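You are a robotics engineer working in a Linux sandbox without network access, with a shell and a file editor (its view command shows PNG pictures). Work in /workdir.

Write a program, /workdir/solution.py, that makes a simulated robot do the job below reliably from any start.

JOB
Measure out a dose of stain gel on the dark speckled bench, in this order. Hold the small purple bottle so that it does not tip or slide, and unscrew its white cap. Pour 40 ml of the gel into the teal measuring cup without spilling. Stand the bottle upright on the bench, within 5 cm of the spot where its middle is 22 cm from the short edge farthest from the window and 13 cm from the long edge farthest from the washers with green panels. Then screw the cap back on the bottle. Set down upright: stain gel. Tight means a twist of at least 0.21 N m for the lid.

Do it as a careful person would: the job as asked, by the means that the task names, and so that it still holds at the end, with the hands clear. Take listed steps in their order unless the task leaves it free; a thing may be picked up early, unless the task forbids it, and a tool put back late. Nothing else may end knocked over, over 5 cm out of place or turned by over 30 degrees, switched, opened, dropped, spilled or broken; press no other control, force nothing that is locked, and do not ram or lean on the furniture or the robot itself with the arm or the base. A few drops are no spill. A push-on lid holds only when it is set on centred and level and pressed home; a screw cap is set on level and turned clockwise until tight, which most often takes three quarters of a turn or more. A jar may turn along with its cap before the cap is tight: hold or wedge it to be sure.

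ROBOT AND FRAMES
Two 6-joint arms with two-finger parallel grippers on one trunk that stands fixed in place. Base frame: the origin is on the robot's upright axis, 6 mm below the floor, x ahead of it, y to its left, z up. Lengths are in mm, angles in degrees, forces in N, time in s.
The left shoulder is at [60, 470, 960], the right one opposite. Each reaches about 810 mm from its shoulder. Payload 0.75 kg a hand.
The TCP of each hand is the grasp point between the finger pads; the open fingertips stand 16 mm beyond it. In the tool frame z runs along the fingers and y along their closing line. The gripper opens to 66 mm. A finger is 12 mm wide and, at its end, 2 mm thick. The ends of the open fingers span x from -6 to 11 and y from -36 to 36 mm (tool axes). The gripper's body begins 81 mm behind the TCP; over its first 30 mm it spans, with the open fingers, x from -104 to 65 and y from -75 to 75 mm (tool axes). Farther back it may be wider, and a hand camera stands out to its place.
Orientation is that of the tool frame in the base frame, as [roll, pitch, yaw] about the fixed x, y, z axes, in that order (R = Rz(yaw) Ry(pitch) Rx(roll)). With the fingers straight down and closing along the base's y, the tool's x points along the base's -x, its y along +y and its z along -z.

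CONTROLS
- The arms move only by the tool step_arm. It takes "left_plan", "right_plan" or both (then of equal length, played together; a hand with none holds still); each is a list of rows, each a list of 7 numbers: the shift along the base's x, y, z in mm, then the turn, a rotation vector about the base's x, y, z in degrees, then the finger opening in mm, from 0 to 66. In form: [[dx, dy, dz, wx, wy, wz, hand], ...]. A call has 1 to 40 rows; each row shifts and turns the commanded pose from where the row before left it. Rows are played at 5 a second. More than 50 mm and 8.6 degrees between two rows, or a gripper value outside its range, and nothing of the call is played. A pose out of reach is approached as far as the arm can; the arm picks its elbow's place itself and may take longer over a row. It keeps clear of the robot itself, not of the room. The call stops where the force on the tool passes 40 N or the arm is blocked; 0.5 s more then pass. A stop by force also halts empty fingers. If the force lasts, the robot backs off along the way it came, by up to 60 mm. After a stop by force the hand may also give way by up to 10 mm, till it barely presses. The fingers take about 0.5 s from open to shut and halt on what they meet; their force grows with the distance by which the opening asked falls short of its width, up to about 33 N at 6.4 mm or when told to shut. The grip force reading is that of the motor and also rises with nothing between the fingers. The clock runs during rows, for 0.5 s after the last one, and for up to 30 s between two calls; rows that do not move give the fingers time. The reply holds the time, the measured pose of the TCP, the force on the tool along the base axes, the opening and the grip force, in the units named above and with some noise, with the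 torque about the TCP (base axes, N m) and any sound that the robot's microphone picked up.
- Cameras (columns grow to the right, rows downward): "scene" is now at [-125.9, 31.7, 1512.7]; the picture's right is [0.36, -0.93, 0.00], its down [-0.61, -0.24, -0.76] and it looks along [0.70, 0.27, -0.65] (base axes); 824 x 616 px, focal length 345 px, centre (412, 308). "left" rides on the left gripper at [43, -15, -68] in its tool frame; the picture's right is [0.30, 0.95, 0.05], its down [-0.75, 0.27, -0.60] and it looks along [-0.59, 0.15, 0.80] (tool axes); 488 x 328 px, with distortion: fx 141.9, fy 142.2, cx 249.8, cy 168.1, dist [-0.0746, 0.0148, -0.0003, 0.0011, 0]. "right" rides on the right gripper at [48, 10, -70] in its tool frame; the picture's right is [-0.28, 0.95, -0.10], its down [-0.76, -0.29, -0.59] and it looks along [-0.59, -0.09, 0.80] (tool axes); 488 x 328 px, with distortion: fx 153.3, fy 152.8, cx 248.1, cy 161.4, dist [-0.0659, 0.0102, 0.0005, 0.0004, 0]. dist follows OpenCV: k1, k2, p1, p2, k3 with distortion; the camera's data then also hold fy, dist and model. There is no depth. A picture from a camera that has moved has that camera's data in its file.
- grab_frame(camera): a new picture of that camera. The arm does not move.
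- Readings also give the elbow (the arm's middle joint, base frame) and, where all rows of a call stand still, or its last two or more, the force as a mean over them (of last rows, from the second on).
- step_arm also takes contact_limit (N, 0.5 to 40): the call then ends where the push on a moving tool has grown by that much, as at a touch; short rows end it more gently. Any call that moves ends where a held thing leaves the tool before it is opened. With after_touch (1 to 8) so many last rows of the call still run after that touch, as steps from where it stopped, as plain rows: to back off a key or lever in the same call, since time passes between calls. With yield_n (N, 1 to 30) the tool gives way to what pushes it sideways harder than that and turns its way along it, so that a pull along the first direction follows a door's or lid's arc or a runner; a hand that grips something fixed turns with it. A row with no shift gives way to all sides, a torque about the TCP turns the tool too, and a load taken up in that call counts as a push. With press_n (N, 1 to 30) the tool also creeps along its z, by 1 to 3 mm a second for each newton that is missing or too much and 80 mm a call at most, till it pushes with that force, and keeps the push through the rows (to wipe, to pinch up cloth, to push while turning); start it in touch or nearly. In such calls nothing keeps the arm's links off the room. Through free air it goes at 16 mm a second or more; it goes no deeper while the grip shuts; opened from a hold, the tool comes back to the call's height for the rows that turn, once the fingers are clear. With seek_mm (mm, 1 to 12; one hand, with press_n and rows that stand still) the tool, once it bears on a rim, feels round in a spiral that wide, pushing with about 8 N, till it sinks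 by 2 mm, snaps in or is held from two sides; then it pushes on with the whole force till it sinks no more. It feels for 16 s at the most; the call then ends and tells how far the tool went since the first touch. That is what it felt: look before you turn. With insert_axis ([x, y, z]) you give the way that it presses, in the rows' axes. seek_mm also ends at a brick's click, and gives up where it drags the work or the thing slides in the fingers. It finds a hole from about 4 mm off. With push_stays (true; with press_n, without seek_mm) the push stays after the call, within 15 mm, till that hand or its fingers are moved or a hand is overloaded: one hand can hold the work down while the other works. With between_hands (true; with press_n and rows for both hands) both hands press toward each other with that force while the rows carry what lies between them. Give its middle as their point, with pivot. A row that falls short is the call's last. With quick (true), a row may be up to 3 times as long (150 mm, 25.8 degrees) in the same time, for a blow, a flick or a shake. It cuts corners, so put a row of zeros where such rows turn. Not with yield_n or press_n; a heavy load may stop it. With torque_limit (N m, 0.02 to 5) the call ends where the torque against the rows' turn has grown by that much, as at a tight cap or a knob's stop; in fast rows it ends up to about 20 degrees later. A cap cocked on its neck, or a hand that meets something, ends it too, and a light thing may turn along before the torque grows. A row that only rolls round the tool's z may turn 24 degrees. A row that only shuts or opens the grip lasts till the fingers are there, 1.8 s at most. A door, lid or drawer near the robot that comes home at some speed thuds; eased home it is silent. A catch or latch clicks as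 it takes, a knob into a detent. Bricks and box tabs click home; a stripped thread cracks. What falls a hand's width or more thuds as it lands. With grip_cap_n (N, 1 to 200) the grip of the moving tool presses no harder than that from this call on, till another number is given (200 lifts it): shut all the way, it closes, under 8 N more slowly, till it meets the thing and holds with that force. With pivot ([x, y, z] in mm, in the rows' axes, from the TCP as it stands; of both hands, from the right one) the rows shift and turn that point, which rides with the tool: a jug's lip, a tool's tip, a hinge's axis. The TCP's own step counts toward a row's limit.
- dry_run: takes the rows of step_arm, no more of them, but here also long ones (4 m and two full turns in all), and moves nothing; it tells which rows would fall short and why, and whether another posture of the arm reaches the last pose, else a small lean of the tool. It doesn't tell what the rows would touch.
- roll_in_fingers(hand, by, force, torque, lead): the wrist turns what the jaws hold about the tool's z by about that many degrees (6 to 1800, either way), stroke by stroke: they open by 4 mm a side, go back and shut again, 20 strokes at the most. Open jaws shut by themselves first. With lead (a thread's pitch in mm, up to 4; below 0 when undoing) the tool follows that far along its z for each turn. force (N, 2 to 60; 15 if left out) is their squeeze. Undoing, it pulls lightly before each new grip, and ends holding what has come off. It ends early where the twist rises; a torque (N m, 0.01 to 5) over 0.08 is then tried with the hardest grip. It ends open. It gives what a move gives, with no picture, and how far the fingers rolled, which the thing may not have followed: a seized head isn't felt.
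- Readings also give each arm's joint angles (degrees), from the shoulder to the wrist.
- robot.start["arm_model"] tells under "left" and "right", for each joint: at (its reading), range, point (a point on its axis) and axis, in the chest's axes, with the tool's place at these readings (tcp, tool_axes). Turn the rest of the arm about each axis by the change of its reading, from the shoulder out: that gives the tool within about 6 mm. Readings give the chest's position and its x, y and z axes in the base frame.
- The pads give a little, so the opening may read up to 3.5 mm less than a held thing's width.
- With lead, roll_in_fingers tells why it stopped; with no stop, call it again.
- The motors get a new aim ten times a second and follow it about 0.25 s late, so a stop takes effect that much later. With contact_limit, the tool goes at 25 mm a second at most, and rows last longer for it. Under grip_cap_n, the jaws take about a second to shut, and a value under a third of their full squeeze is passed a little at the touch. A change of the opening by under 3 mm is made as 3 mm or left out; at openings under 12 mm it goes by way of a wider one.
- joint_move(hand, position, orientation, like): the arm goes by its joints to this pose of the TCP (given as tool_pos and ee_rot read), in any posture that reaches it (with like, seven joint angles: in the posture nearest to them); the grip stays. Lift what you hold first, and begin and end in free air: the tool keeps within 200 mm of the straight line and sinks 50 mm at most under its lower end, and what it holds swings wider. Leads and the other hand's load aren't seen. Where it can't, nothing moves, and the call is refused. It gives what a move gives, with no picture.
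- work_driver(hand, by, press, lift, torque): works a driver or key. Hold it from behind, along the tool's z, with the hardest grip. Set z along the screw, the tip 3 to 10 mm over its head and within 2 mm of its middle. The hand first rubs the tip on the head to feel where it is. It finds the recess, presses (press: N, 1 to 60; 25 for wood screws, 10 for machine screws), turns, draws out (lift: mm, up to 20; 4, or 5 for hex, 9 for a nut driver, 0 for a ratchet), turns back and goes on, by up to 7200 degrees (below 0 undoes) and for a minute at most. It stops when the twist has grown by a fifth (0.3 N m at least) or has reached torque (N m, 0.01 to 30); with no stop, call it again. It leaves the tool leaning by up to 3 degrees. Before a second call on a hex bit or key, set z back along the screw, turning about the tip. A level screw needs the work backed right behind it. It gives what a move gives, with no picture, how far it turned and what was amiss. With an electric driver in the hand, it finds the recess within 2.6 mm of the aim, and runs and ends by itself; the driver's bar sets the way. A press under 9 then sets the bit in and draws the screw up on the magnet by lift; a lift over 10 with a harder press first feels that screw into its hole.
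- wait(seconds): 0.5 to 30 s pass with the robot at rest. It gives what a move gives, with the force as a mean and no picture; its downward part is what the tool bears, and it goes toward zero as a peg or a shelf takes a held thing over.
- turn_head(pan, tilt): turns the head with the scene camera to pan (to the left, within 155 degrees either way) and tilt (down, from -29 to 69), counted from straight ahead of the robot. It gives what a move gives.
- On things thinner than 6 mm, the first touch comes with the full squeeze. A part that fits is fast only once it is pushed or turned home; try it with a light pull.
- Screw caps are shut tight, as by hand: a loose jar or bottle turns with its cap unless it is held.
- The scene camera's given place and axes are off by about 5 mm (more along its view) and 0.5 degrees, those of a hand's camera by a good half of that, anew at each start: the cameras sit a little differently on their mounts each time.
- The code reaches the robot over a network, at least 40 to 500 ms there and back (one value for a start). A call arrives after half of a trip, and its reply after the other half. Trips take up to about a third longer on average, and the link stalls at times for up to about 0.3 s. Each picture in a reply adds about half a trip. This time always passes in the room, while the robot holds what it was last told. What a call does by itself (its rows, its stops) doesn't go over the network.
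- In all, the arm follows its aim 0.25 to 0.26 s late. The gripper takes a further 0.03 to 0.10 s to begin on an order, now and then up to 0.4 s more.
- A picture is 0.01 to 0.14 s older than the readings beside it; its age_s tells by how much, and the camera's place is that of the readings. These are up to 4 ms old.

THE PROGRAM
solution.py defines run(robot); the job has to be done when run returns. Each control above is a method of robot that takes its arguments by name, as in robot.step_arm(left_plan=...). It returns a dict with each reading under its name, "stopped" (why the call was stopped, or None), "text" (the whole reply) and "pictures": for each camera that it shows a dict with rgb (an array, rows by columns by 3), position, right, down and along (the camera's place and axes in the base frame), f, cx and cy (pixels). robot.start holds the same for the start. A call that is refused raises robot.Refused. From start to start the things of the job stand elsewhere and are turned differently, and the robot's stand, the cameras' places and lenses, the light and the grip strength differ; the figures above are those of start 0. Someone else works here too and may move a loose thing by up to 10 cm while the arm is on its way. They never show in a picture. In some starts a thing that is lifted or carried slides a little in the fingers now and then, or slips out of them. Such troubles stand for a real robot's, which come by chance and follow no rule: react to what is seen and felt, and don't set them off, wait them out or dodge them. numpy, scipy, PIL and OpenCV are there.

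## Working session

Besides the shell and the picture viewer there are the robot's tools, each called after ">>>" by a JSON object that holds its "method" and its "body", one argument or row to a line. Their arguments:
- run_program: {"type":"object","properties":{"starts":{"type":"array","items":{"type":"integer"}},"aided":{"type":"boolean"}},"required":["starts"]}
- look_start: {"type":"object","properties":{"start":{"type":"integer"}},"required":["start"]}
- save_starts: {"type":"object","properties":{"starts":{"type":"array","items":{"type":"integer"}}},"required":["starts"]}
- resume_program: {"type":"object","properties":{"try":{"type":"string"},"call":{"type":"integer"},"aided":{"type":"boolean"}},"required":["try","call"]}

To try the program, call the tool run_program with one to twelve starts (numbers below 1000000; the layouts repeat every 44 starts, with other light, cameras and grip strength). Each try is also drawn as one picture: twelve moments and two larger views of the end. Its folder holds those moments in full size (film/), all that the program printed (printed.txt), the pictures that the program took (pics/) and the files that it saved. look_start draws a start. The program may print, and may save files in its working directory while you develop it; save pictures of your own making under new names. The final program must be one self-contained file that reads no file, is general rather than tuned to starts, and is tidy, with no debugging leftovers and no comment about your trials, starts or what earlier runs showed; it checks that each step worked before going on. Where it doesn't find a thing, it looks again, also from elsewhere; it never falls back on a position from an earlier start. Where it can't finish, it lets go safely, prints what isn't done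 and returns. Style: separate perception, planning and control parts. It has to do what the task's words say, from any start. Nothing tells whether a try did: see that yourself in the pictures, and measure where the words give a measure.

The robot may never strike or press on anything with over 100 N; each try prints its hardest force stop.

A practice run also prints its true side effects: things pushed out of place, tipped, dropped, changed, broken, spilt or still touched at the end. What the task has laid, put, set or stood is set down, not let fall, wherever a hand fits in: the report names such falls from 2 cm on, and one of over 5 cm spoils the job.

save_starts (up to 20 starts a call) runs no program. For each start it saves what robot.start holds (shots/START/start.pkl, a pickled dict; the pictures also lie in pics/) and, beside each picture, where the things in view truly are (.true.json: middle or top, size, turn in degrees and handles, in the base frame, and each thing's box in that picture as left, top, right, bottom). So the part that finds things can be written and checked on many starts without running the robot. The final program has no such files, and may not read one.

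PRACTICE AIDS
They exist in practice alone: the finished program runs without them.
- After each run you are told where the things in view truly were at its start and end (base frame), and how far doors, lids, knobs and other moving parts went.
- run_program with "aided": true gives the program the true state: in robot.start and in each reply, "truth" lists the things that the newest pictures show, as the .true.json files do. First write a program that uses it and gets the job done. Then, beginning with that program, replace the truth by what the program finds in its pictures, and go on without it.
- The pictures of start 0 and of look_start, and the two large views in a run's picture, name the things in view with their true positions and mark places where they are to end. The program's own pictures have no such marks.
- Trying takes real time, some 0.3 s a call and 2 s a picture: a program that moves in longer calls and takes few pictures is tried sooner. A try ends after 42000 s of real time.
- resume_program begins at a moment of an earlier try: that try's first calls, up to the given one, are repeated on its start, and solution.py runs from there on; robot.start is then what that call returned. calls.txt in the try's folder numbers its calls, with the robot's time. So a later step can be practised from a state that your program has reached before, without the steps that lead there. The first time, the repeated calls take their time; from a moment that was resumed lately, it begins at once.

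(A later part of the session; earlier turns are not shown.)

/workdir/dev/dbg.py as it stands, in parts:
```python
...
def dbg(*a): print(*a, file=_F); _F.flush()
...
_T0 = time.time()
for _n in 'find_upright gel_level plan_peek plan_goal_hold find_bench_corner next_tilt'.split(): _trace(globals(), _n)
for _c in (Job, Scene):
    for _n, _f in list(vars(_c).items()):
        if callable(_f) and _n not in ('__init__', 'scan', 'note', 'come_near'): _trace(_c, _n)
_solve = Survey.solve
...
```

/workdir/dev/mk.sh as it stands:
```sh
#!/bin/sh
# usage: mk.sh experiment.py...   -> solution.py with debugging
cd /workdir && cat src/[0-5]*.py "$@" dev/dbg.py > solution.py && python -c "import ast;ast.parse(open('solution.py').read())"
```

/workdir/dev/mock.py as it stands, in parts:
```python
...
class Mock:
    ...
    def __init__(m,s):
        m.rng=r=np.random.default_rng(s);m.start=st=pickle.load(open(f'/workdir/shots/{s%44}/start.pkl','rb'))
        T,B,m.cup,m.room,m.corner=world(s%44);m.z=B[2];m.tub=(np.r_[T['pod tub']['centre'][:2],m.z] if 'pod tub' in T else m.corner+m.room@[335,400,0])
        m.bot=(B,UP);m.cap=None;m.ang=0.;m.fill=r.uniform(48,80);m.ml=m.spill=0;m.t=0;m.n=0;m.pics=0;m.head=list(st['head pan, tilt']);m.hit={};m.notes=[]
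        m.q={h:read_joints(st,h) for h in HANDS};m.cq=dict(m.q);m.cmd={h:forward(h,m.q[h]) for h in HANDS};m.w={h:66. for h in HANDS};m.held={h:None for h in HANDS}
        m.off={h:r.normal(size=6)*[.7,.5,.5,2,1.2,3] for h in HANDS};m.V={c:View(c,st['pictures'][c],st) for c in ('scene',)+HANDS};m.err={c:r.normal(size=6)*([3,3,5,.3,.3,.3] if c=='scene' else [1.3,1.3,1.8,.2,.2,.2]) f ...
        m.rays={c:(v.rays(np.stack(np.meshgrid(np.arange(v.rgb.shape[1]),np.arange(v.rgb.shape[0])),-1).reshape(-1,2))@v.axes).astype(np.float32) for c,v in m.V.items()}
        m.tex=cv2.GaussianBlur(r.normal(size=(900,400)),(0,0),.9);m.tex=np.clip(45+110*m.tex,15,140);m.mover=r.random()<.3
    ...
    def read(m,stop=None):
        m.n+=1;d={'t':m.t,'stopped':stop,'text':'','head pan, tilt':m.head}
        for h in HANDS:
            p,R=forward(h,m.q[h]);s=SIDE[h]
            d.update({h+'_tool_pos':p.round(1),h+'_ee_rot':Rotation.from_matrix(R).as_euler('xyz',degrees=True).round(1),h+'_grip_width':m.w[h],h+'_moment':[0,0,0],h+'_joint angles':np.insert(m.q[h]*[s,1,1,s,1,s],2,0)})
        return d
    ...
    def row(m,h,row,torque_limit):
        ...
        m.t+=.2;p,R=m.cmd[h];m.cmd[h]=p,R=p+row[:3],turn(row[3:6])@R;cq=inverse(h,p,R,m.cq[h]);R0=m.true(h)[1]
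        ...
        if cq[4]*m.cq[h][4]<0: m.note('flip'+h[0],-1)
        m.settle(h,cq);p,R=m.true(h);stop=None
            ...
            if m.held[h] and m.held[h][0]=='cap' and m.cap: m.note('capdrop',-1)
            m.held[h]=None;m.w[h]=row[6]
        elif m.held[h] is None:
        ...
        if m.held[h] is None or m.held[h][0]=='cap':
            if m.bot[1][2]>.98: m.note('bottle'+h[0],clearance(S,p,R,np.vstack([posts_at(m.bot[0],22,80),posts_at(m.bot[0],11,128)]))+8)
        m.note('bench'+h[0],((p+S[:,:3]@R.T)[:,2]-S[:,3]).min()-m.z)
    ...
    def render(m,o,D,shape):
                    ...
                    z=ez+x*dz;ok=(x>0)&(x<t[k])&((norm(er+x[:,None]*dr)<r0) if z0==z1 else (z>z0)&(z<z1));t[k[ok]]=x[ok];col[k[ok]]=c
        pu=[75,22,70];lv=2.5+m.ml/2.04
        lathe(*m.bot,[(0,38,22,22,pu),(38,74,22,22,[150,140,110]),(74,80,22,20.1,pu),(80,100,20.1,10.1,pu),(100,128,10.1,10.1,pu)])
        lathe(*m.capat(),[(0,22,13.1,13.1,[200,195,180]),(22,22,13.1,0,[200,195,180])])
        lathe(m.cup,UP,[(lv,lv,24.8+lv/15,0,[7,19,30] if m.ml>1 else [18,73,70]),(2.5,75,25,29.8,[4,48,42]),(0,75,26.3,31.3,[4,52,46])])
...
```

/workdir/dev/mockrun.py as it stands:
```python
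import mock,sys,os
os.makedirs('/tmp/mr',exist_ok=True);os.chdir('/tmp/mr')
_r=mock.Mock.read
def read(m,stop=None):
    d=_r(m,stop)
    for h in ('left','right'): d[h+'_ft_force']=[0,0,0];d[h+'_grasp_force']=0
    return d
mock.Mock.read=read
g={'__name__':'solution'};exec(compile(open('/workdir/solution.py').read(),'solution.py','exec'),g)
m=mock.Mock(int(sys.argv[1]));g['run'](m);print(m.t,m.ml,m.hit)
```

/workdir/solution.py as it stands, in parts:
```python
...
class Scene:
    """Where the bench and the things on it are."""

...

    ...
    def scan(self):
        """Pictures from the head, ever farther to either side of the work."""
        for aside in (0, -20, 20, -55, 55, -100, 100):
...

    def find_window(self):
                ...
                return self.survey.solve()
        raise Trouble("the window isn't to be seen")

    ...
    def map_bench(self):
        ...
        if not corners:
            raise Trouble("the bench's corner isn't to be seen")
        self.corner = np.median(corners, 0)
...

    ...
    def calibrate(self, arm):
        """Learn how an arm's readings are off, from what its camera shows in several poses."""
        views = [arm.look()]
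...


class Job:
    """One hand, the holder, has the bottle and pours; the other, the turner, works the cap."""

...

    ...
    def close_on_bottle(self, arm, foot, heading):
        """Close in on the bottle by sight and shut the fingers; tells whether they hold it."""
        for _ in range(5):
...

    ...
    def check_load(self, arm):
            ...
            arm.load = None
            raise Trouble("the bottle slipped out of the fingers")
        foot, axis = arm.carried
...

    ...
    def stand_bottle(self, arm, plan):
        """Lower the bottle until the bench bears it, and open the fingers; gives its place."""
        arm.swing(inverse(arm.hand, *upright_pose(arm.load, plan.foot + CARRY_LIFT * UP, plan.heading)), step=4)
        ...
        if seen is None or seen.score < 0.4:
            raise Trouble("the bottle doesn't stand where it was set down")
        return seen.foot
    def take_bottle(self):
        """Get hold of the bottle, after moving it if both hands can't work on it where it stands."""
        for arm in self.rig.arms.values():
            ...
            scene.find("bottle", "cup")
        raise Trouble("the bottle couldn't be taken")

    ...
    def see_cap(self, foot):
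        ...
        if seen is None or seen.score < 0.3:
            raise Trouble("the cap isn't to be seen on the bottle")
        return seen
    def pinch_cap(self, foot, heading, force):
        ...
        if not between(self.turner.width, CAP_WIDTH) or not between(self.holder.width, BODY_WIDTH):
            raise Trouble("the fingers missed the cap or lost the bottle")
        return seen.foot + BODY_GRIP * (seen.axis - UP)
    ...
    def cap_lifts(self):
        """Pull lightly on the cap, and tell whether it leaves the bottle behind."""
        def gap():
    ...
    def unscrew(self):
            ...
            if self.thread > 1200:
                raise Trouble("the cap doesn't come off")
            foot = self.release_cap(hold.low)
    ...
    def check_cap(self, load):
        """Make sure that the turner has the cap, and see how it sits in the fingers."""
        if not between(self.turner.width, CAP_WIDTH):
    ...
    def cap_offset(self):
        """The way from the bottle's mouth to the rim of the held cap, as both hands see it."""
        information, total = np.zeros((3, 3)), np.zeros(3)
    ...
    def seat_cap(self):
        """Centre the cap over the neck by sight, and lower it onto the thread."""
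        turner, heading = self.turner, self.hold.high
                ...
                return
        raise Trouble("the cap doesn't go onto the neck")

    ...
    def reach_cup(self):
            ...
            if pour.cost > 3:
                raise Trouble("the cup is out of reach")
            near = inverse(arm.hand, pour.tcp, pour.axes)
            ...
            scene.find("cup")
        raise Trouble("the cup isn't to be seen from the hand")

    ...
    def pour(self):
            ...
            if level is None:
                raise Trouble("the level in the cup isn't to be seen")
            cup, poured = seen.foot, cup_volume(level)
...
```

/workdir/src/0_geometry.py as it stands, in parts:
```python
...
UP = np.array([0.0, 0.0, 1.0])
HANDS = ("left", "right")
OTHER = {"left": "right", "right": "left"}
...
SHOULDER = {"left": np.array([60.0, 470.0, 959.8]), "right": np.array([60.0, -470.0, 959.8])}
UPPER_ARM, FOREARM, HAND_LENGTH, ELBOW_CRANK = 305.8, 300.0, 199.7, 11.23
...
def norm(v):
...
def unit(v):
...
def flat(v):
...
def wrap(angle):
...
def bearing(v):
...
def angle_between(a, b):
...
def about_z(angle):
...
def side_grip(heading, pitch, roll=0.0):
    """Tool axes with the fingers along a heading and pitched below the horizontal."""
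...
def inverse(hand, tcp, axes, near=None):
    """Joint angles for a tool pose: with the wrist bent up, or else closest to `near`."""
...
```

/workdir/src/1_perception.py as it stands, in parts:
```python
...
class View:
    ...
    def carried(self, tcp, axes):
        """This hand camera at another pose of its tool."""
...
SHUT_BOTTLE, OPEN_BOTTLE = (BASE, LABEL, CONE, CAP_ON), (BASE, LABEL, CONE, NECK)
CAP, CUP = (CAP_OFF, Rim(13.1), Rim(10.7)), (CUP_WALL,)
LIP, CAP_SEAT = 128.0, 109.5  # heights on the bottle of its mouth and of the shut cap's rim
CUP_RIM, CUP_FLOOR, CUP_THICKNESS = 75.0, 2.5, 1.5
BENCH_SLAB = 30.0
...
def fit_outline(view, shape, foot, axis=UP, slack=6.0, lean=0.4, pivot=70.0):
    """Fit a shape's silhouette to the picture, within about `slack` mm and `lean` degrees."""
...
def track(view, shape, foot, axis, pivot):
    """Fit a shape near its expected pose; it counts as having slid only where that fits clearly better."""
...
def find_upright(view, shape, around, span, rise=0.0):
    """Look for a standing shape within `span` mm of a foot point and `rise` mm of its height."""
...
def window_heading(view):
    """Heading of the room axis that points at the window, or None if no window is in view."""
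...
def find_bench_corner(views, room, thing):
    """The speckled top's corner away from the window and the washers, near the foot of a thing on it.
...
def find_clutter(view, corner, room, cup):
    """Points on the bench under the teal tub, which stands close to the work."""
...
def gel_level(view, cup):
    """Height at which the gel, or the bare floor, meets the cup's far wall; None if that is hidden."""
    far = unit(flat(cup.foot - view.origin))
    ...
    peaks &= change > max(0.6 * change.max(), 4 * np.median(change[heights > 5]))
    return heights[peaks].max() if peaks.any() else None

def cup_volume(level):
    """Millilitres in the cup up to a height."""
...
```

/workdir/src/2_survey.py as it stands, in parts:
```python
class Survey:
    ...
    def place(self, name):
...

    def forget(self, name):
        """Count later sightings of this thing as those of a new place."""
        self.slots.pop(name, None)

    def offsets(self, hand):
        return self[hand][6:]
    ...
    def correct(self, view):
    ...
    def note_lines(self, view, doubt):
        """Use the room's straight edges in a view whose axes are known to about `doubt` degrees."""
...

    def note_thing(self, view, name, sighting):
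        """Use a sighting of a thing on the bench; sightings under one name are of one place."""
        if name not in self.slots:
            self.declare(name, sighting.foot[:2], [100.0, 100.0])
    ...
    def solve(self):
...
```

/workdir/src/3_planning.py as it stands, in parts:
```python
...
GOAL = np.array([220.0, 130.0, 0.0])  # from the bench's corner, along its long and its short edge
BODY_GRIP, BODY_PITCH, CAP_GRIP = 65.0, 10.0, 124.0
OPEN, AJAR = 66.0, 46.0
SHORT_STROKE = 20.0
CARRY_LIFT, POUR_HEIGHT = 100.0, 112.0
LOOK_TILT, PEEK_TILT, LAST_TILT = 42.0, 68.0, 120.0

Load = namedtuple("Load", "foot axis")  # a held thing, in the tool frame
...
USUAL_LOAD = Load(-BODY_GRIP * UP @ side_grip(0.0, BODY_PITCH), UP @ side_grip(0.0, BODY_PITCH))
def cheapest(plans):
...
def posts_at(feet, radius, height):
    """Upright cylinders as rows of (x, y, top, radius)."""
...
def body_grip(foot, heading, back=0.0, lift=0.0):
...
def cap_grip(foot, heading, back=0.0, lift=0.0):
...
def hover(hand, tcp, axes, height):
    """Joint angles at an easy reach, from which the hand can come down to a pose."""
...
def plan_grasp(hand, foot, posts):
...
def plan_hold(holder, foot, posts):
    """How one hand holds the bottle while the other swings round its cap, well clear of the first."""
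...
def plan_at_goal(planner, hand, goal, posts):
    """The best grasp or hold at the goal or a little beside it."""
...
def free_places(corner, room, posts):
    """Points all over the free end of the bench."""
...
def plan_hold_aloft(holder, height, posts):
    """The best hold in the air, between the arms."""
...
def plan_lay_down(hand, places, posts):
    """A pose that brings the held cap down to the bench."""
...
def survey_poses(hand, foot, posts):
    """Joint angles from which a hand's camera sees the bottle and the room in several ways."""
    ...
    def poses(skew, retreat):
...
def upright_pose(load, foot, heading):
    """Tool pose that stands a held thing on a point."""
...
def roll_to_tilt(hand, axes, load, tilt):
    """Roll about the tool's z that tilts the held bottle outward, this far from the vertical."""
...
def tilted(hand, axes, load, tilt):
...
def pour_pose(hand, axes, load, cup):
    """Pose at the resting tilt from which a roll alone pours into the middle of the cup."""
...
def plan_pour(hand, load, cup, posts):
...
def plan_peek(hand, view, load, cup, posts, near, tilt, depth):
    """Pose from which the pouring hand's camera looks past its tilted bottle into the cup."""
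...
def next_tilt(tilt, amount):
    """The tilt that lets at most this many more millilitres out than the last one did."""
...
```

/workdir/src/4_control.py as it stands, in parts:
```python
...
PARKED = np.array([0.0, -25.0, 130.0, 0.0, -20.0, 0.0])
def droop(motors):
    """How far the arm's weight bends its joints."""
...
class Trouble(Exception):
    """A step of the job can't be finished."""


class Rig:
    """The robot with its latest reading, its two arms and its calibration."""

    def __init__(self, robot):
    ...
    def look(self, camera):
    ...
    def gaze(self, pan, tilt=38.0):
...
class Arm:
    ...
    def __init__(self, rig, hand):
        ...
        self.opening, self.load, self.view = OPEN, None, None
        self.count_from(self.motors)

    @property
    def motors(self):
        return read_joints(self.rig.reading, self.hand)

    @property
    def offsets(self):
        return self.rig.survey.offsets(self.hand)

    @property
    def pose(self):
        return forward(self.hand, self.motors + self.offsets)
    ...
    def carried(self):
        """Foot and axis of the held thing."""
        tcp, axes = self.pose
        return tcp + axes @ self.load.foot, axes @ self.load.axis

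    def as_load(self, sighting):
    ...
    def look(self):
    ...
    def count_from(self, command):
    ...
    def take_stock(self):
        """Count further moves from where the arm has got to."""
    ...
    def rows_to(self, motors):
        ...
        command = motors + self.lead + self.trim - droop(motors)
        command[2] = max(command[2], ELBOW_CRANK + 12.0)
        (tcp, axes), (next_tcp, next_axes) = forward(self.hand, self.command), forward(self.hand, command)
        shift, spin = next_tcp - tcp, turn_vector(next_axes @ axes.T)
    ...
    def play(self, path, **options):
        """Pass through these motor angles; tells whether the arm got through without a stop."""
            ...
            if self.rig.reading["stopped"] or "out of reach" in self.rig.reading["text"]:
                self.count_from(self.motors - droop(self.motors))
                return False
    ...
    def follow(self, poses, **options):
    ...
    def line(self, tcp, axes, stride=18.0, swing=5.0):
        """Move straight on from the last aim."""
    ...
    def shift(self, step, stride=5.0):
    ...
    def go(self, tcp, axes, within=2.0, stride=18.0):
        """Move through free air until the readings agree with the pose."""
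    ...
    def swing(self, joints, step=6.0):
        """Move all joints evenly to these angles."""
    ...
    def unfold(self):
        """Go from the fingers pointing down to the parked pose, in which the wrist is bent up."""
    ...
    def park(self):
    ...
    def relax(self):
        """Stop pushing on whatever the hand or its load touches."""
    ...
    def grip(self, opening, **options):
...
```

```bash
cd /workdir && cp -r src /tmp/src_013 && python - <<'EOF'
p='src/4_control.py';s=open(p).read()
def rep(a,b):
    global s
    assert s.count(a)==1,(a,s.count(a));s=s.replace(a,b)
rep('''    """A step of the job can't be finished."""
''','''    """A step of the job can't be finished."""


class Slipped(Trouble):
    """The bottle has left the fingers."""
''')
rep("self.count_from(self.motors - droop(self.motors))","self.count_from(self.motors)")
rep("""        tcp, axes = self.pose
        return Load((sighting.foot - tcp) @ axes, sighting.axis @ axes)
""","""        \"\"\"A sighted thing in the tool frame; the fingers keep it square to their closing line.\"\"\"
        tcp, axes = self.pose
        return Load((sighting.foot - tcp) @ axes, unit(sighting.axis @ axes * [1, 0, 1]))
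""")
rep('''    @property
    def width(self):''','''    @property
    def heading(self):
        return bearing(self.pose[1][:, 2])

    @property
    def parked(self):
        return np.abs(self.motors - PARKED).max() < 15

    @property
    def width(self):''')
rep("""        command[2] = max(command[2], ELBOW_CRANK + 12.0)
""","""        command = np.clip(command, [-170, -90, ELBOW_CRANK + 12, -172, -110, -172], 172)
""")
open(p,'w').write(s)
EOF
cat > src/5_job.py <<'EOF'


# =============================================================================
# The job
# =============================================================================

DOSE = 40.0
LEAST_SCORE = {"bottle": 0.33, "cup": 0.5, "close": 0.25}  # shares of an outline that are believed
BODY_WIDTH, CAP_WIDTH = (33.0, 48.0), (16.0, 30.0)
TIGHTENING_GRIP, TIGHT_TWIST = 22.0, 0.24
TOO_AWKWARD = 3.5


def between(value, limits):
    return limits[0] < value < limits[1]


class Scene:
    """Where the bench and the things on it are."""

    def __init__(self, rig):
        self.rig, self.survey = rig, rig.survey
        self.pan = rig.reading["head pan, tilt"][0]
        self.shapes = {"bottle": SHUT_BOTTLE, "cup": CUP}
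        self.overviews, self.calibrated = [], set()
        self.corner = self.clutter = None

    @property
    def bottle(self):
        return self.survey.place("bottle")

    @property
    def cup(self):
        return self.survey.place("cup")

    @property
    def goal(self):
        return self.corner + self.survey.room @ GOAL

    @property
    def posts(self):
        return np.vstack([posts_at(self.cup, 33.0, CUP_RIM), posts_at(self.clutter, 11.0, 48.0)])

    @property
    def places(self):
        return free_places(self.corner, self.survey.room, self.posts)

    def scan(self):
        """Pictures from the head, ever farther to either side of the work."""
        for aside in (0, -20, 20, -55, 55, -100, 100):
            yield self.rig.gaze(self.pan + aside)

    def find_window(self):
        for view in self.scan():
            heading = window_heading(view)
            if heading is not None:
                self.survey["heading"] = heading
                self.survey.note_lines(view, 0.5)
                return self.survey.solve()
        raise Trouble("the window isn't to be seen")

    def spot(self, view, name):
        """A thing in a picture from the head, or None, and whether it has left its known place."""
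        seen = find_upright(view, self.shapes[name], np.array([500.0, 0.0, self.survey.height]), 900)
        if seen is None or seen.score < LEAST_SCORE[name]:
            return None, False
        known = self.survey.place(name)
        return seen, known is not None and norm(np.cross(unit(seen.foot - view.origin), seen.foot - known)) > 12

    def find(self, *names):
        missing = list(names)
        for view in self.scan():
            for name in list(missing):
                seen, moved = self.spot(view, name)
                if seen is not None:
                    self.survey.note_thing(view, name, seen, moved)
                    missing.remove(name)
            if not missing:
                return self.survey.solve()
        raise Trouble(f"the {missing[0]} isn't to be seen standing on the bench")

    def has_changed(self, *names):
        """Whether one of these things, which an arm may hide, shows clearly in a new place."""
        view, changed = self.rig.look("scene"), False
        for name in names:
            seen, moved = self.spot(view, name)
            if moved and seen.score > LEAST_SCORE[name] + 0.08:
                self.survey.note_thing(view, name, seen, moved)
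                self.survey.solve()
                changed = True
        return changed

    def map_bench(self):
        views = [self.survey.correct(view) for view in self.overviews]
        self.corner = find_bench_corner(views, self.survey.room, self.cup)
        if self.corner is None:
            self.corner = find_bench_corner(list(self.scan()), self.survey.room, self.cup)
        if self.corner is None:
            raise Trouble("the bench's corner isn't to be seen")
        if self.clutter is None:
            self.clutter = find_clutter(views[0], self.corner, self.survey.room, self.cup)
        self.clutter[:, 2] = self.survey.height

    def explore(self):
        self.find_window()
        self.find("bottle", "cup")
        self.pan = bearing(self.bottle + self.cup)
        self.overviews = [self.rig.gaze(self.pan + aside, tilt) for aside, tilt in ((0, 45), (-25, 52), (12, 56))]
        self.map_bench()

    def calibrate(self, arm):
        """Learn how an arm's readings are off, from what its camera shows in several poses."""
        count = 0
        for _ in range(3):
            views = [arm.look()]
            for joints in survey_poses(arm.hand, self.bottle, self.posts):
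                arm.swing(joints)
                views.append(arm.look())
            arm.park()
            for doubt in (5.0, 1.0):
                for view in views:
                    self.survey.note_lines(view, doubt)
                self.survey.solve()
            self.find("bottle", "cup")
            for view, (name, shape) in itertools.product(views[1:], self.shapes.items()):
                seen = find_upright(self.survey.correct(view), shape, self.survey.place(name), 42, 20)
                if seen is not None and seen.score > LEAST_SCORE[name] + 0.08:
                    self.survey.note_thing(view, name, seen)
                    count += name == "bottle"
            self.survey.solve()
            if count >= 4:
                break
        self.calibrated.add(arm.hand)
        self.map_bench()


class Job:
    """One hand, the holder, has the bottle and pours; the other, the turner, works the cap."""

    def __init__(self, robot):
        self.rig = Rig(robot)
        self.scene = Scene(self.rig)
        self.holder, self.turner = self.rig.arms.values()
        self.hold = None
        self.poured, self.tilt = 0.0, DRY_TILT

    @property
    def shape(self):
        return self.scene.shapes["bottle"]

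    # ---- the bottle ----

    def choose_hands(self):
        def cost(hand):
            pour = plan_pour(hand, USUAL_LOAD, self.scene.cup, self.scene.posts)
            hold = plan_at_goal(plan_hold, hand, self.scene.goal, self.scene.posts)
            return 2 * pour.cost + min(hold.cost, TOO_AWKWARD)

        hand = min(HANDS, key=cost)
        self.holder, self.turner = self.rig.arms[hand], self.rig.arms[OTHER[hand]]

    def come_over(self, arm, pose):
        arm.swing(hover(arm.hand, *pose, max(self.scene.survey.height + 175, pose[0][2] + 35)))

    @staticmethod
    def come_down(arm, pose):
        arm.go(pose[0] + 35 * UP, pose[1], within=15)
        arm.go(*pose, within=6)

    def withdraw(self, arm):
        if arm.parked:
            return
        tcp, axes = arm.pose
        tcp = tcp - 55 * unit(flat(axes[:, 2])) + 10 * UP
        arm.go(tcp, axes, within=15, stride=10)
        arm.go(tcp + 45 * UP, axes, within=25)
        arm.swing(hover(arm.hand, tcp, axes, self.scene.survey.height + 215))
        arm.park()

    def see_bottle(self, arm, foot):
        """The standing bottle near a point, as a hand's camera shows it, or None."""
        seen = find_upright(arm.look(), self.shape, foot, 24, 6)
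        return seen if seen is not None and seen.score > LEAST_SCORE["close"] else None

    def close_on_bottle(self, arm, foot, heading):
        """Close in on the bottle by sight and shut the fingers; tells whether they hold it."""
        for _ in range(5):
            seen = self.see_bottle(arm, foot)
            if seen is None:
                return False
            foot = seen.foot
            tcp, axes = body_grip(foot, heading)
            miss = (tcp - arm.pose[0]) @ about_z(heading)
            if norm(miss / [3.0, 2.5, 4.0]) < 1:
                break
            if abs(miss[1]) > 5 and miss[0] > 30:
                arm.go(*body_grip(foot, heading, miss[0]), within=4)
            arm.go(tcp, axes, stride=10)
        arm.grip(0.0, grip_cap_n=FULL_GRIP)
        if not between(arm.width, BODY_WIDTH):
            arm.grip(OPEN)
            return False
        arm.load = arm.as_load(track(arm.look(), self.shape, foot, UP, BODY_GRIP))
        return True

    def grasp_bottle(self, arm, plan):
        ready = body_grip(plan.foot, plan.heading, 60, 8)
        arm.opening = OPEN
        self.come_over(arm, ready)
        if self.scene.has_changed("bottle", "cup"):
            return False
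        self.come_down(arm, ready)
        return not self.scene.has_changed("cup") and self.close_on_bottle(arm, plan.foot, plan.heading)

    def hold_bottle(self):
        """Have the holder take the bottle where it stands, unless it has it."""
        arm, scene = self.holder, self.scene
        if arm.load or (not arm.parked and self.close_on_bottle(arm, self.hold.foot, self.hold.heading)):
            return
        for _ in range(4):
            self.withdraw(arm)
            scene.find("bottle", "cup")
            self.hold = plan_hold(arm.hand, scene.bottle, scene.posts)
            if self.hold.cost > TOO_AWKWARD:
                self.hold = plan_grasp(arm.hand, scene.bottle, scene.posts)
            if self.grasp_bottle(arm, self.hold):
                return
        raise Trouble("the bottle couldn't be taken again")

    def check_load(self, arm):
        """Make sure that the bottle is still held, and note if it has slid."""
        foot, axis = arm.carried
        if not between(arm.width, (CAP_WIDTH[0], BODY_WIDTH[1])):
            arm.load = None
            arm.grip(OPEN)
            self.withdraw(arm)
            raise Slipped("the bottle slipped out of the fingers")
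        seen = track(arm.look(), self.shape, foot, axis, BODY_GRIP)
        if seen.score > LEAST_SCORE["close"] and (norm(seen.foot - foot) > 2.5 or angle_between(seen.axis, axis) > 2.5):
            arm.load = arm.as_load(seen)

    def lift_bottle(self, arm):
        for height, within, stride in ((30, 15, 8), (CARRY_LIFT, 12, 14)):
            rise = self.scene.survey.height + height - arm.carried[0][2]
            if rise > within:
                arm.go(arm.pose[0] + rise * UP, arm.pose[1], within, stride)
                self.check_load(arm)

    def carry_bottle(self, arm, plan, height):
        """Bring the bottle, upright, to a height above a planned place."""
        self.lift_bottle(arm)
        above = flat(plan.foot) + (self.scene.survey.height + CARRY_LIFT) * UP
        arm.swing(inverse(arm.hand, *upright_pose(arm.load, above, plan.heading)), step=4)
        self.check_load(arm)
        arm.go(*upright_pose(arm.load, plan.foot + height * UP, plan.heading), within=6, stride=14)
        self.check_load(arm)

    def stand_bottle(self, arm, plan):
        """Lower the bottle until the bench bears it, and open the fingers; gives its place."""
        self.carry_bottle(arm, plan, 30)
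        arm.go(*upright_pose(arm.load, plan.foot + 12 * UP, plan.heading), within=5, stride=8)
        heights = [arm.carried[0][2] - plan.foot[2]]
        for _ in range(10):
            arm.shift(-4 * UP, stride=2.1)
            heights.append(arm.carried[0][2] - plan.foot[2])
            if len(heights) > 2 and heights[-1] < 6 and heights[-3] - heights[-1] < 3:
                break
        arm.relax()
        arm.grip(OPEN)
        foot, arm.load = arm.carried[0], None
        seen = self.see_bottle(arm, foot)
        if seen is None:
            self.withdraw(arm)
            raise Slipped("the bottle doesn't stand where it was set down")
        return seen.foot

    def take_bottle(self):
        """Get hold of the bottle, after moving it if both hands can't work on it where it stands."""
        scene = self.scene
        for _ in range(12):
            self.choose_hands()
            holder = self.holder
            here = plan_hold(holder.hand, scene.bottle, scene.posts)
            better = cheapest(plan_hold(holder.hand, place, scene.posts) for place in scene.places)
            grasps = {arm: plan_grasp(arm.hand, scene.bottle, scene.posts) for arm in (holder, self.turner)}
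            carrier = min(grasps, key=lambda arm: grasps[arm].cost)
            aloft = min(here.cost, better.cost) > 1.5 and carrier is holder
            stays = aloft or here.cost < better.cost + 0.5
            self.hold = grasps[holder] if aloft else here
            unready = [arm for arm in (grasps if stays else [carrier]) if arm.hand not in scene.calibrated]
            if unready:
                scene.calibrate(unready[-1])
                continue
            if stays and self.grasp_bottle(holder, self.hold):
                return
            if not stays and self.grasp_bottle(carrier, grasps[carrier]):
                self.stand_bottle(carrier, plan_grasp(carrier.hand, better.foot, scene.posts))
            self.withdraw(holder if stays else carrier)
            scene.find("bottle", "cup")
        raise Trouble("the bottle couldn't be taken")

    def present_bottle(self):
        """Lift the held bottle between the arms if the turner can't get at it; tells whether it did."""
        if isinstance(self.hold, Hold):
            return False
        self.hold = plan_hold_aloft(self.holder.hand, self.scene.survey.height + 45, self.scene.posts)
        self.carry_bottle(self.holder, self.hold, 0)
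        return True

    # ---- the cap ----

    def find_cap(self):
        """Bring the turner's open fingers round the cap by sight, from where the holder hides least."""
        foot, axis = self.holder.carried
        for _ in range(4):
            seen = track(self.turner.look(), SHUT_BOTTLE, foot, axis, CAP_GRIP)
            wider = find_upright(self.turner.view, SHUT_BOTTLE, foot, 24, 9)
            if wider is not None and wider.score > seen.score + 0.03:
                seen = wider
            if seen.score < LEAST_SCORE["close"]:
                raise Trouble("the cap isn't to be seen on the bottle")
            foot, axis, centre = seen.foot, seen.axis, seen.foot + CAP_GRIP * seen.axis
            if norm(centre - self.turner.pose[0]) < 6:
                break
            self.turner.go(centre, side_grip(self.hold.outer, 0.0), within=3, stride=10)
        return centre

    def sweep(self, centre, heading):
        """Swing the turner round a point to a heading; gives the angle that it has turned."""
        self.turner.take_stock()
        tcp, start = self.turner.pose[0], heading + wrap(self.turner.heading - heading)
        shares = np.linspace(0, 1, int(abs(heading - start) / 5) + 2)[1:]
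        self.turner.follow([(tcp + s * (centre - tcp), side_grip(start + s * (heading - start), 0.0)) for s in shares])
        return abs(wrap(self.turner.heading - start))

    def stroke(self, centre, start, end, grip):
        """Take the cap at one heading and turn it to another; gives the angle."""
        turner = self.turner
        self.sweep(centre, start)
        if norm(turner.pose[0] - centre) > 2:
            turner.go(centre, side_grip(start, 0.0))
        turner.grip(0.0, grip_cap_n=grip)
        if not between(turner.width, CAP_WIDTH) or not between(self.holder.width, BODY_WIDTH):
            raise Trouble("the fingers missed the cap or lost the bottle")
        return self.sweep(flat(centre) + (turner.pose[0][2] + THREAD_LEAD * (end - start) / 360) * UP, end)

    def release_cap(self):
        self.turner.relax()
        self.turner.grip(AJAR)
        self.turner.load = None

    def cap_lifts(self):
        """Pull lightly on the cap, and tell whether it leaves the bottle behind."""
        def gap():
            return self.turner.pose[0][2] - self.holder.pose[0][2]

        before = gap()
        self.turner.take_stock()
        for _ in range(3):
            self.turner.shift(6 * UP, stride=3.1)
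            if gap() - before > 7:
                return True
        self.turner.shift(-18 * UP)
        return False

    def check_cap(self):
        """Make sure that the turner has the cap, and see how it sits in the fingers."""
        turner = self.turner
        if turner.load is None or not between(turner.width, CAP_WIDTH):
            turner.load = None
            raise Trouble("the cap isn't in the fingers")
        seen = track(turner.look(), CAP, *turner.carried, 11.0)
        if seen.score > LEAST_SCORE["close"]:
            turner.load = turner.as_load(seen)

    def unscrew(self):
        turner, hold = self.turner, self.hold
        ready = cap_grip(self.holder.carried[0], hold.outer, 55)
        turner.opening = AJAR
        self.come_over(turner, ready)
        self.come_down(turner, ready)
        centre, turned = self.find_cap(), 0.0
        while True:
            turned += self.stroke(centre, hold.low, hold.high, FULL_GRIP)
            if turned > 380 and self.cap_lifts():
                break
            self.release_cap()
            if turned > 1200:
                raise Trouble("the cap doesn't come off")
        tcp, axes = turner.pose
        turner.shift(35 * UP)
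        turner.go(tcp + 45 * UP - 60 * axes[:, 2], axes, within=15)
        turner.load = Load((CAP_SEAT + THREAD_LEAD - CAP_GRIP) * UP @ axes, UP @ axes)
        self.check_cap()
        self.scene.shapes["bottle"] = OPEN_BOTTLE
        turner.park()

    def cap_offset(self):
        """The way from the bottle's mouth to the rim of the held cap, as both hands see it."""
        information, total = np.zeros((3, 3)), np.zeros(3)
        for arm, slack in ((self.holder, 4.0), (self.turner, 1.5)):
            view = arm.look()
            neck = fit_outline(view, OPEN_BOTTLE, *self.holder.carried, slack=4, lean=1, pivot=LIP)
            cap = fit_outline(view, CAP, *self.turner.carried, slack=slack, lean=0.6, pivot=0)
            sight = unit(cap.foot - view.origin)
            weight = np.linalg.inv(4 * (neck.spread + cap.spread) + 4 * np.outer(sight, sight))
            information, total = information + weight, total + weight @ (cap.foot - neck.foot - LIP * neck.axis)
        return np.linalg.solve(information, total)

    def seat_cap(self):
        """Centre the cap over the neck by sight, and lower it onto the thread."""
        turner, heading = self.turner, min(self.hold.outer + SHORT_STROKE, self.hold.high)
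        foot, axis = self.holder.carried
        ready = cap_grip(foot, heading, 50, 45)
        self.come_over(turner, ready)
        self.come_down(turner, ready)
        for _ in range(4):
            self.check_cap()
            tcp, axes = upright_pose(turner.load, foot + (LIP + 22) * axis, heading)
            turner.go(tcp, axes, within=4, stride=8)
            offset = self.cap_offset()
            for gap in (11, 6, 6, 6, 6, 6):
                if norm(flat(offset)) < 1.3 and offset[2] < 9:
                    break
                turner.take_stock()
                turner.line(turner.pose[0] - offset + min(gap, max(offset[2], 3.0)) * UP, axes, stride=4)
                offset = self.cap_offset()
            seat = turner.pose[0][2] - offset[2] - (LIP - CAP_SEAT)
            for _ in range(6):
                turner.shift(-5 * UP, stride=2)
            if turner.pose[0][2] < seat + 9:
                self.scene.shapes["bottle"] = SHUT_BOTTLE
                return
            turner.shift(45 * UP)
        raise Trouble("the cap doesn't go onto the neck")

    def tighten(self):
        """Turn the cap until it resists twice running; the light grip slips before the thread can strip."""
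        turner, hold = self.turner, self.hold
        turner.relax()
        turned = self.sweep(turner.pose[0] - 3 * UP, hold.low)
        self.release_cap()
        self.sweep(turner.pose[0], hold.outer)
        centre, twists, firm = self.find_cap(), [], 0
        while firm < 2:
            if turned > 900:
                raise Trouble("the cap doesn't feel tight")
            start = min(hold.low + 30, hold.high) if firm else hold.high
            turned += self.stroke(centre, start, hold.low, TIGHTENING_GRIP if turned < 600 else FULL_GRIP)
            twists.append(turner.twist)
            firm = firm + 1 if twists[-1] - np.median(twists[:3]) > TIGHT_TWIST and turned > 240 else 0
            self.release_cap()

    # ---- the dose ----

    def see_cup(self, cup, tilt, depth):
        """Carry the bottle beside the cup's expected place; gives the cup as seen from there, or None."""
        arm, posts = self.holder, self.scene.posts
        pour = plan_pour(arm.hand, arm.load, cup, posts)
        if pour.cost > TOO_AWKWARD:
            raise Trouble("the cup is out of reach")
        peek = plan_peek(arm.hand, arm.view, arm.load, cup, posts, inverse(arm.hand, pour.tcp, pour.axes), tilt, depth)
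        arm.swing(inverse(arm.hand, peek.tcp, peek.axes), step=3)
        self.check_load(arm)
        return find_upright(arm.view, CUP, cup, 24, 9)

    def reach_cup(self):
        """The cup's place, as the holder sees it."""
        arm, scene = self.holder, self.scene
        for _ in range(3):
            seen = self.see_cup(scene.cup, LOOK_TILT, CUP_RIM)
            if seen is not None:
                return seen.foot
            aside = body_grip(scene.cup, bearing(scene.cup - SHOULDER[arm.hand]), 180)
            arm.swing(hover(arm.hand, *aside, scene.survey.height + 200), step=4)
            scene.find("cup")
        raise Trouble("the cup isn't to be seen from the hand")

    def tip_to(self, tilt):
        """Roll the bottle to a tilt, slowly from where the gel may flow, and back again."""
        arm, flowing = self.holder, max(self.tilt, PEEK_TILT + 4) - 2

        def roll_through(tilts):
            start, axes = arm.aim, arm.pose[1]
            arm.play([start + roll_to_tilt(arm.hand, axes, arm.load, t) * np.eye(6)[5] for t in tilts])

        def tilt_now():
            return angle_between(arm.carried[1], UP)

        roll_through([*np.arange(tilt_now(), flowing, 3.5)[1:], *np.arange(flowing, tilt, 1.0), *[tilt] * 9])
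        self.tilt = max(self.tilt, tilt_now())
        roll_through([*np.arange(tilt_now() - 2, PEEK_TILT, -4.0), PEEK_TILT])

    def pour_portion(self, cup):
        """Pour a portion that can't overshoot the dose, unless the cup has been moved."""
        arm, missing = self.holder, DOSE - self.poured
        pour = plan_pour(arm.hand, arm.load, cup, self.scene.posts)
        axes = tilted(arm.hand, pour.axes, arm.load, min(self.tilt, PEEK_TILT))
        arm.swing(inverse(arm.hand, pour.tcp + 45 * UP, axes), step=3)
        self.check_load(arm)
        if self.scene.has_changed("cup"):
            return
        arm.go(pour_pose(arm.hand, axes, arm.load, cup)[0], axes, within=7, stride=14)
        self.tip_to(next_tilt(self.tilt, missing - max(0.2 * (missing - 6), 0.0)))
        arm.take_stock()
        arm.shift(50 * UP, stride=14)

    def read_dose(self, cup):
        """Look into the cup and note how much it holds; gives its place."""
        for _ in range(3):
            seen = self.see_cup(cup, min(self.tilt, PEEK_TILT), 0)
            level = seen and gel_level(self.holder.view, seen)
            if seen is not None and cup_volume(level) > self.poured - 6:
                self.poured = cup_volume(level)
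                return seen.foot
            cup = self.reach_cup()
        raise Trouble("the level in the cup isn't to be seen")

    # ---- the steps ----

    def open_bottle(self):
        if self.scene.corner is None:
            for arm in self.rig.arms.values():
                arm.unfold()
            self.scene.explore()
        else:
            self.scene.find("bottle", "cup")
        self.take_bottle()
        aloft = self.present_bottle()
        self.unscrew()
        if not aloft:
            self.hold = self.hold._replace(foot=self.holder.carried[0])
            self.holder.relax()
            self.holder.grip(OPEN)  # lets the bottle settle upright before it is lifted
            self.holder.load = None

    def pour(self):
        if self.shape is not OPEN_BOTTLE:
            raise Trouble("the bottle isn't open")
        self.hold_bottle()
        self.scene.has_changed("cup")
        self.lift_bottle(self.holder)
        cup = self.reach_cup()
        while self.poured < DOSE - 1.5:
            if self.tilt > LAST_TILT - 3:
                raise Trouble(f"the bottle held only {self.poured:.0f} ml")
            self.pour_portion(cup)
            cup = self.read_dose(cup)
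        if self.poured > DOSE + 4:
            raise Trouble(f"the cup holds {self.poured:.0f} ml")

    def stand_at_goal(self):
        if self.hold is None:
            raise Trouble("the bottle wasn't found")
        self.withdraw(self.turner)
        self.hold_bottle()
        where = self.holder.hand, self.scene.goal, self.scene.posts
        self.hold = plan_at_goal(plan_hold, *where)
        if self.hold.cost > TOO_AWKWARD or self.shape is SHUT_BOTTLE:
            self.hold = plan_at_goal(plan_grasp, *where)
        self.hold = self.hold._replace(foot=self.stand_bottle(self.holder, self.hold))

    def close_bottle(self):
        if self.shape is not OPEN_BOTTLE:
            raise Trouble("the cap wasn't taken off")
        self.check_cap()
        self.hold_bottle()
        self.present_bottle()
        self.seat_cap()
        self.tighten()
        if norm(self.holder.carried[0] - self.scene.goal) > 42:
            self.stand_at_goal()

    def let_go(self):
        """Set down whatever is still held, and take the hands away."""
        holder, turner, scene = self.holder, self.turner, self.scene
        if self.shape is SHUT_BOTTLE:
            self.release_cap()
        self.withdraw(turner)
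        if holder.load and holder.carried[0][2] > scene.survey.height + 10:
            self.stand_bottle(holder, cheapest(plan_grasp(holder.hand, place, scene.posts) for place in scene.places))
        holder.relax()
        holder.grip(OPEN)
        self.withdraw(holder)
        if turner.load:
            self.lay_cap_down()

    def lay_cap_down(self):
        turner, scene = self.turner, self.scene
        posts = np.vstack([scene.posts, posts_at(self.hold.foot, 25.0, LIP)])
        _, tcp, axes = plan_lay_down(turner.hand, free_places(scene.corner, scene.survey.room, posts), posts)
        turner.swing(inverse(turner.hand, tcp + 150 * UP, axes))
        turner.go(tcp, axes, within=4, stride=10)
        self.release_cap()
        turner.go(tcp + 150 * UP, axes, within=25)
        turner.park()

    def check_result(self):
        if self.hold is not None:
            self.scene.find("bottle", "cup")
            if norm(self.scene.bottle - self.scene.goal) > 50:
                raise Trouble("the bottle stands too far from its spot")


def run(robot):
    job = Job(robot)
    steps = [("unscrewing the cap", job.open_bottle), ("pouring 40 ml", job.pour),
             ("standing the bottle on its spot", job.stand_at_goal), ("screwing the cap on", job.close_bottle),
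             ("taking the hands away", job.let_go), ("leaving bottle and cup in place", job.check_result)]
    for task, step in steps:
        for tries_left in (2, 1, 0):
            try:
                step()
                break
            except (Trouble, robot.Refused) as trouble:
                if not (isinstance(trouble, Slipped) and tries_left):
                    print(f"Not done: {task} ({trouble}).")
                    break
    print(f"The cup holds about {job.poured:.0f} ml.")
EOF
python - <<'EOF'
def edit(p,*pairs):
    s=open(p).read()
    for a,b in zip(pairs[::2],pairs[1::2]):
        assert s.count(a)==1,(a,s.count(a));s=s.replace(a,b)
    open(p,'w').write(s)
edit('/workdir/src/2_survey.py','''    def forget(self, name):
        """Count later sightings of this thing as those of a new place."""
        self.slots.pop(name, None)

''','','''    def note_thing(self, view, name, sighting):
        """Use a sighting of a thing on the bench; sightings under one name are of one place."""
        if name not in self.slots:''','''    def note_thing(self, view, name, sighting, moved=False):
        """Use a sighting of a thing on the bench; one that has been moved gets a new place."""
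        if moved or name not in self.slots:''')
edit('/workdir/src/3_planning.py',"LOOK_TILT, PEEK_TILT, LAST_TILT = 42.0, 68.0, 120.0","LOOK_TILT, DRY_TILT, PEEK_TILT, LAST_TILT = 42.0, 58.0, 68.0, 120.0","SHORT_STROKE = 20.0","SHORT_STROKE, THREAD_LEAD = 20.0, 3.0")
edit('/workdir/src/5_job.py',"TIGHTENING_GRIP, TIGHT_TWIST = 22.0, 0.24","FULL_GRIP, TIGHTENING_GRIP, TIGHT_TWIST = 200.0, 22.0, 0.24")
edit('/workdir/src/1_perception.py',"meets the cup's far wall; None if that is hidden.","meets the cup's far wall.","return heights[peaks].max() if peaks.any() else None","return heights[peaks].max(initial=CUP_FLOOR)","75.0, 2.5, 1.5","75.0, 3.0, 1.5")
edit('/workdir/dev/mock.py',"lv=2.5+m.ml/2.04","lv=3+m.ml/2.04","h+'_moment':[0,0,0]","h+'_moment':[0,0,m.mz]","m.bot=(B,UP);m.cap=None;","m.bot=(B,UP);m.mz=0;m.cap=None;","                    m.ang=0\n","                    m.ang=0;m.mz=.35\n","m.held[h]=None;m.w[h]=row[6]","m.held[h]=None;m.w[h]=row[6];m.mz=0","(22,22,13.1,0,[200,195,180])])","(22,22,13.1,0,[200,195,180]),(0,0,13.1,0,[70,60,50]),(-.01,-.01,10.7,0,[25,22,20])])","if m.bot[1][2]>.98:","if m.bot[1][2]>.98 and p[2]>m.bot[0][2]:")
open('/workdir/dev/edit.py','w').write('''def edit(p,*pairs):
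    p='/workdir/'+p;s=open(p).read()
    for a,b in zip(pairs[::2],pairs[1::2]):
        assert s.count(a)==1,(a,s.count(a));s=s.replace(a,b)
    open(p,'w').write(s)
''')
edit('/workdir/dev/dbg.py',"plan_goal_hold","plan_at_goal track","'scan', 'note', 'come_near'","'scan', 'spot', 'come_over', 'come_down', 'see_bottle', 'release_cap', 'sweep', 'check_load'")
EOF
cd dev && timeout 570 python mock.py 0 4 11 13 23 25 39 41 42 30
```

```text
0 t442 n262 p62 ml39.5 sp0 goal22 ang0  The cup holds about 40 ml. 28s
4 t398 n238 p62 ml39.5 sp0 goal15 ang0  The cup holds about 41 ml. 27s
11 t435 n262 p71 ml38.2 sp0 goal26 ang0  moved The cup holds about 39 ml. 29s
13 t489 n335 p73 ml40.2 sp0 goal33 ang0  The cup holds about 41 ml. 31s
23 t436 n286 p70 ml40.4 sp0 goal20 ang0  The cup holds about 41 ml. 30s
25 t383 n237 p62 ml38.9 sp0 goal3 ang0  The cup holds about 40 ml. 27s
39 t434 n262 p71 ml40.0 sp0 goal21 ang0  The cup holds about 40 ml. 31s
41 t528 n333 p81 ml39.8 sp0 goal22 ang0  The cup holds about 41 ml. 36s
42 t450 n293 p81 ml40.1 sp0 goal23 ang0  moved The cup holds about 40 ml. 34s
30 t463 n294 p62 ml39.7 sp0 goal23 ang0  The cup holds about 40 ml. 27s
```

```bash
cd /workdir && sh dev/mk.sh && cd dev && python mockrun.py 7
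```

```text
The cup holds about 40 ml.
409.89999999999355 39.94402972824744 {}
```

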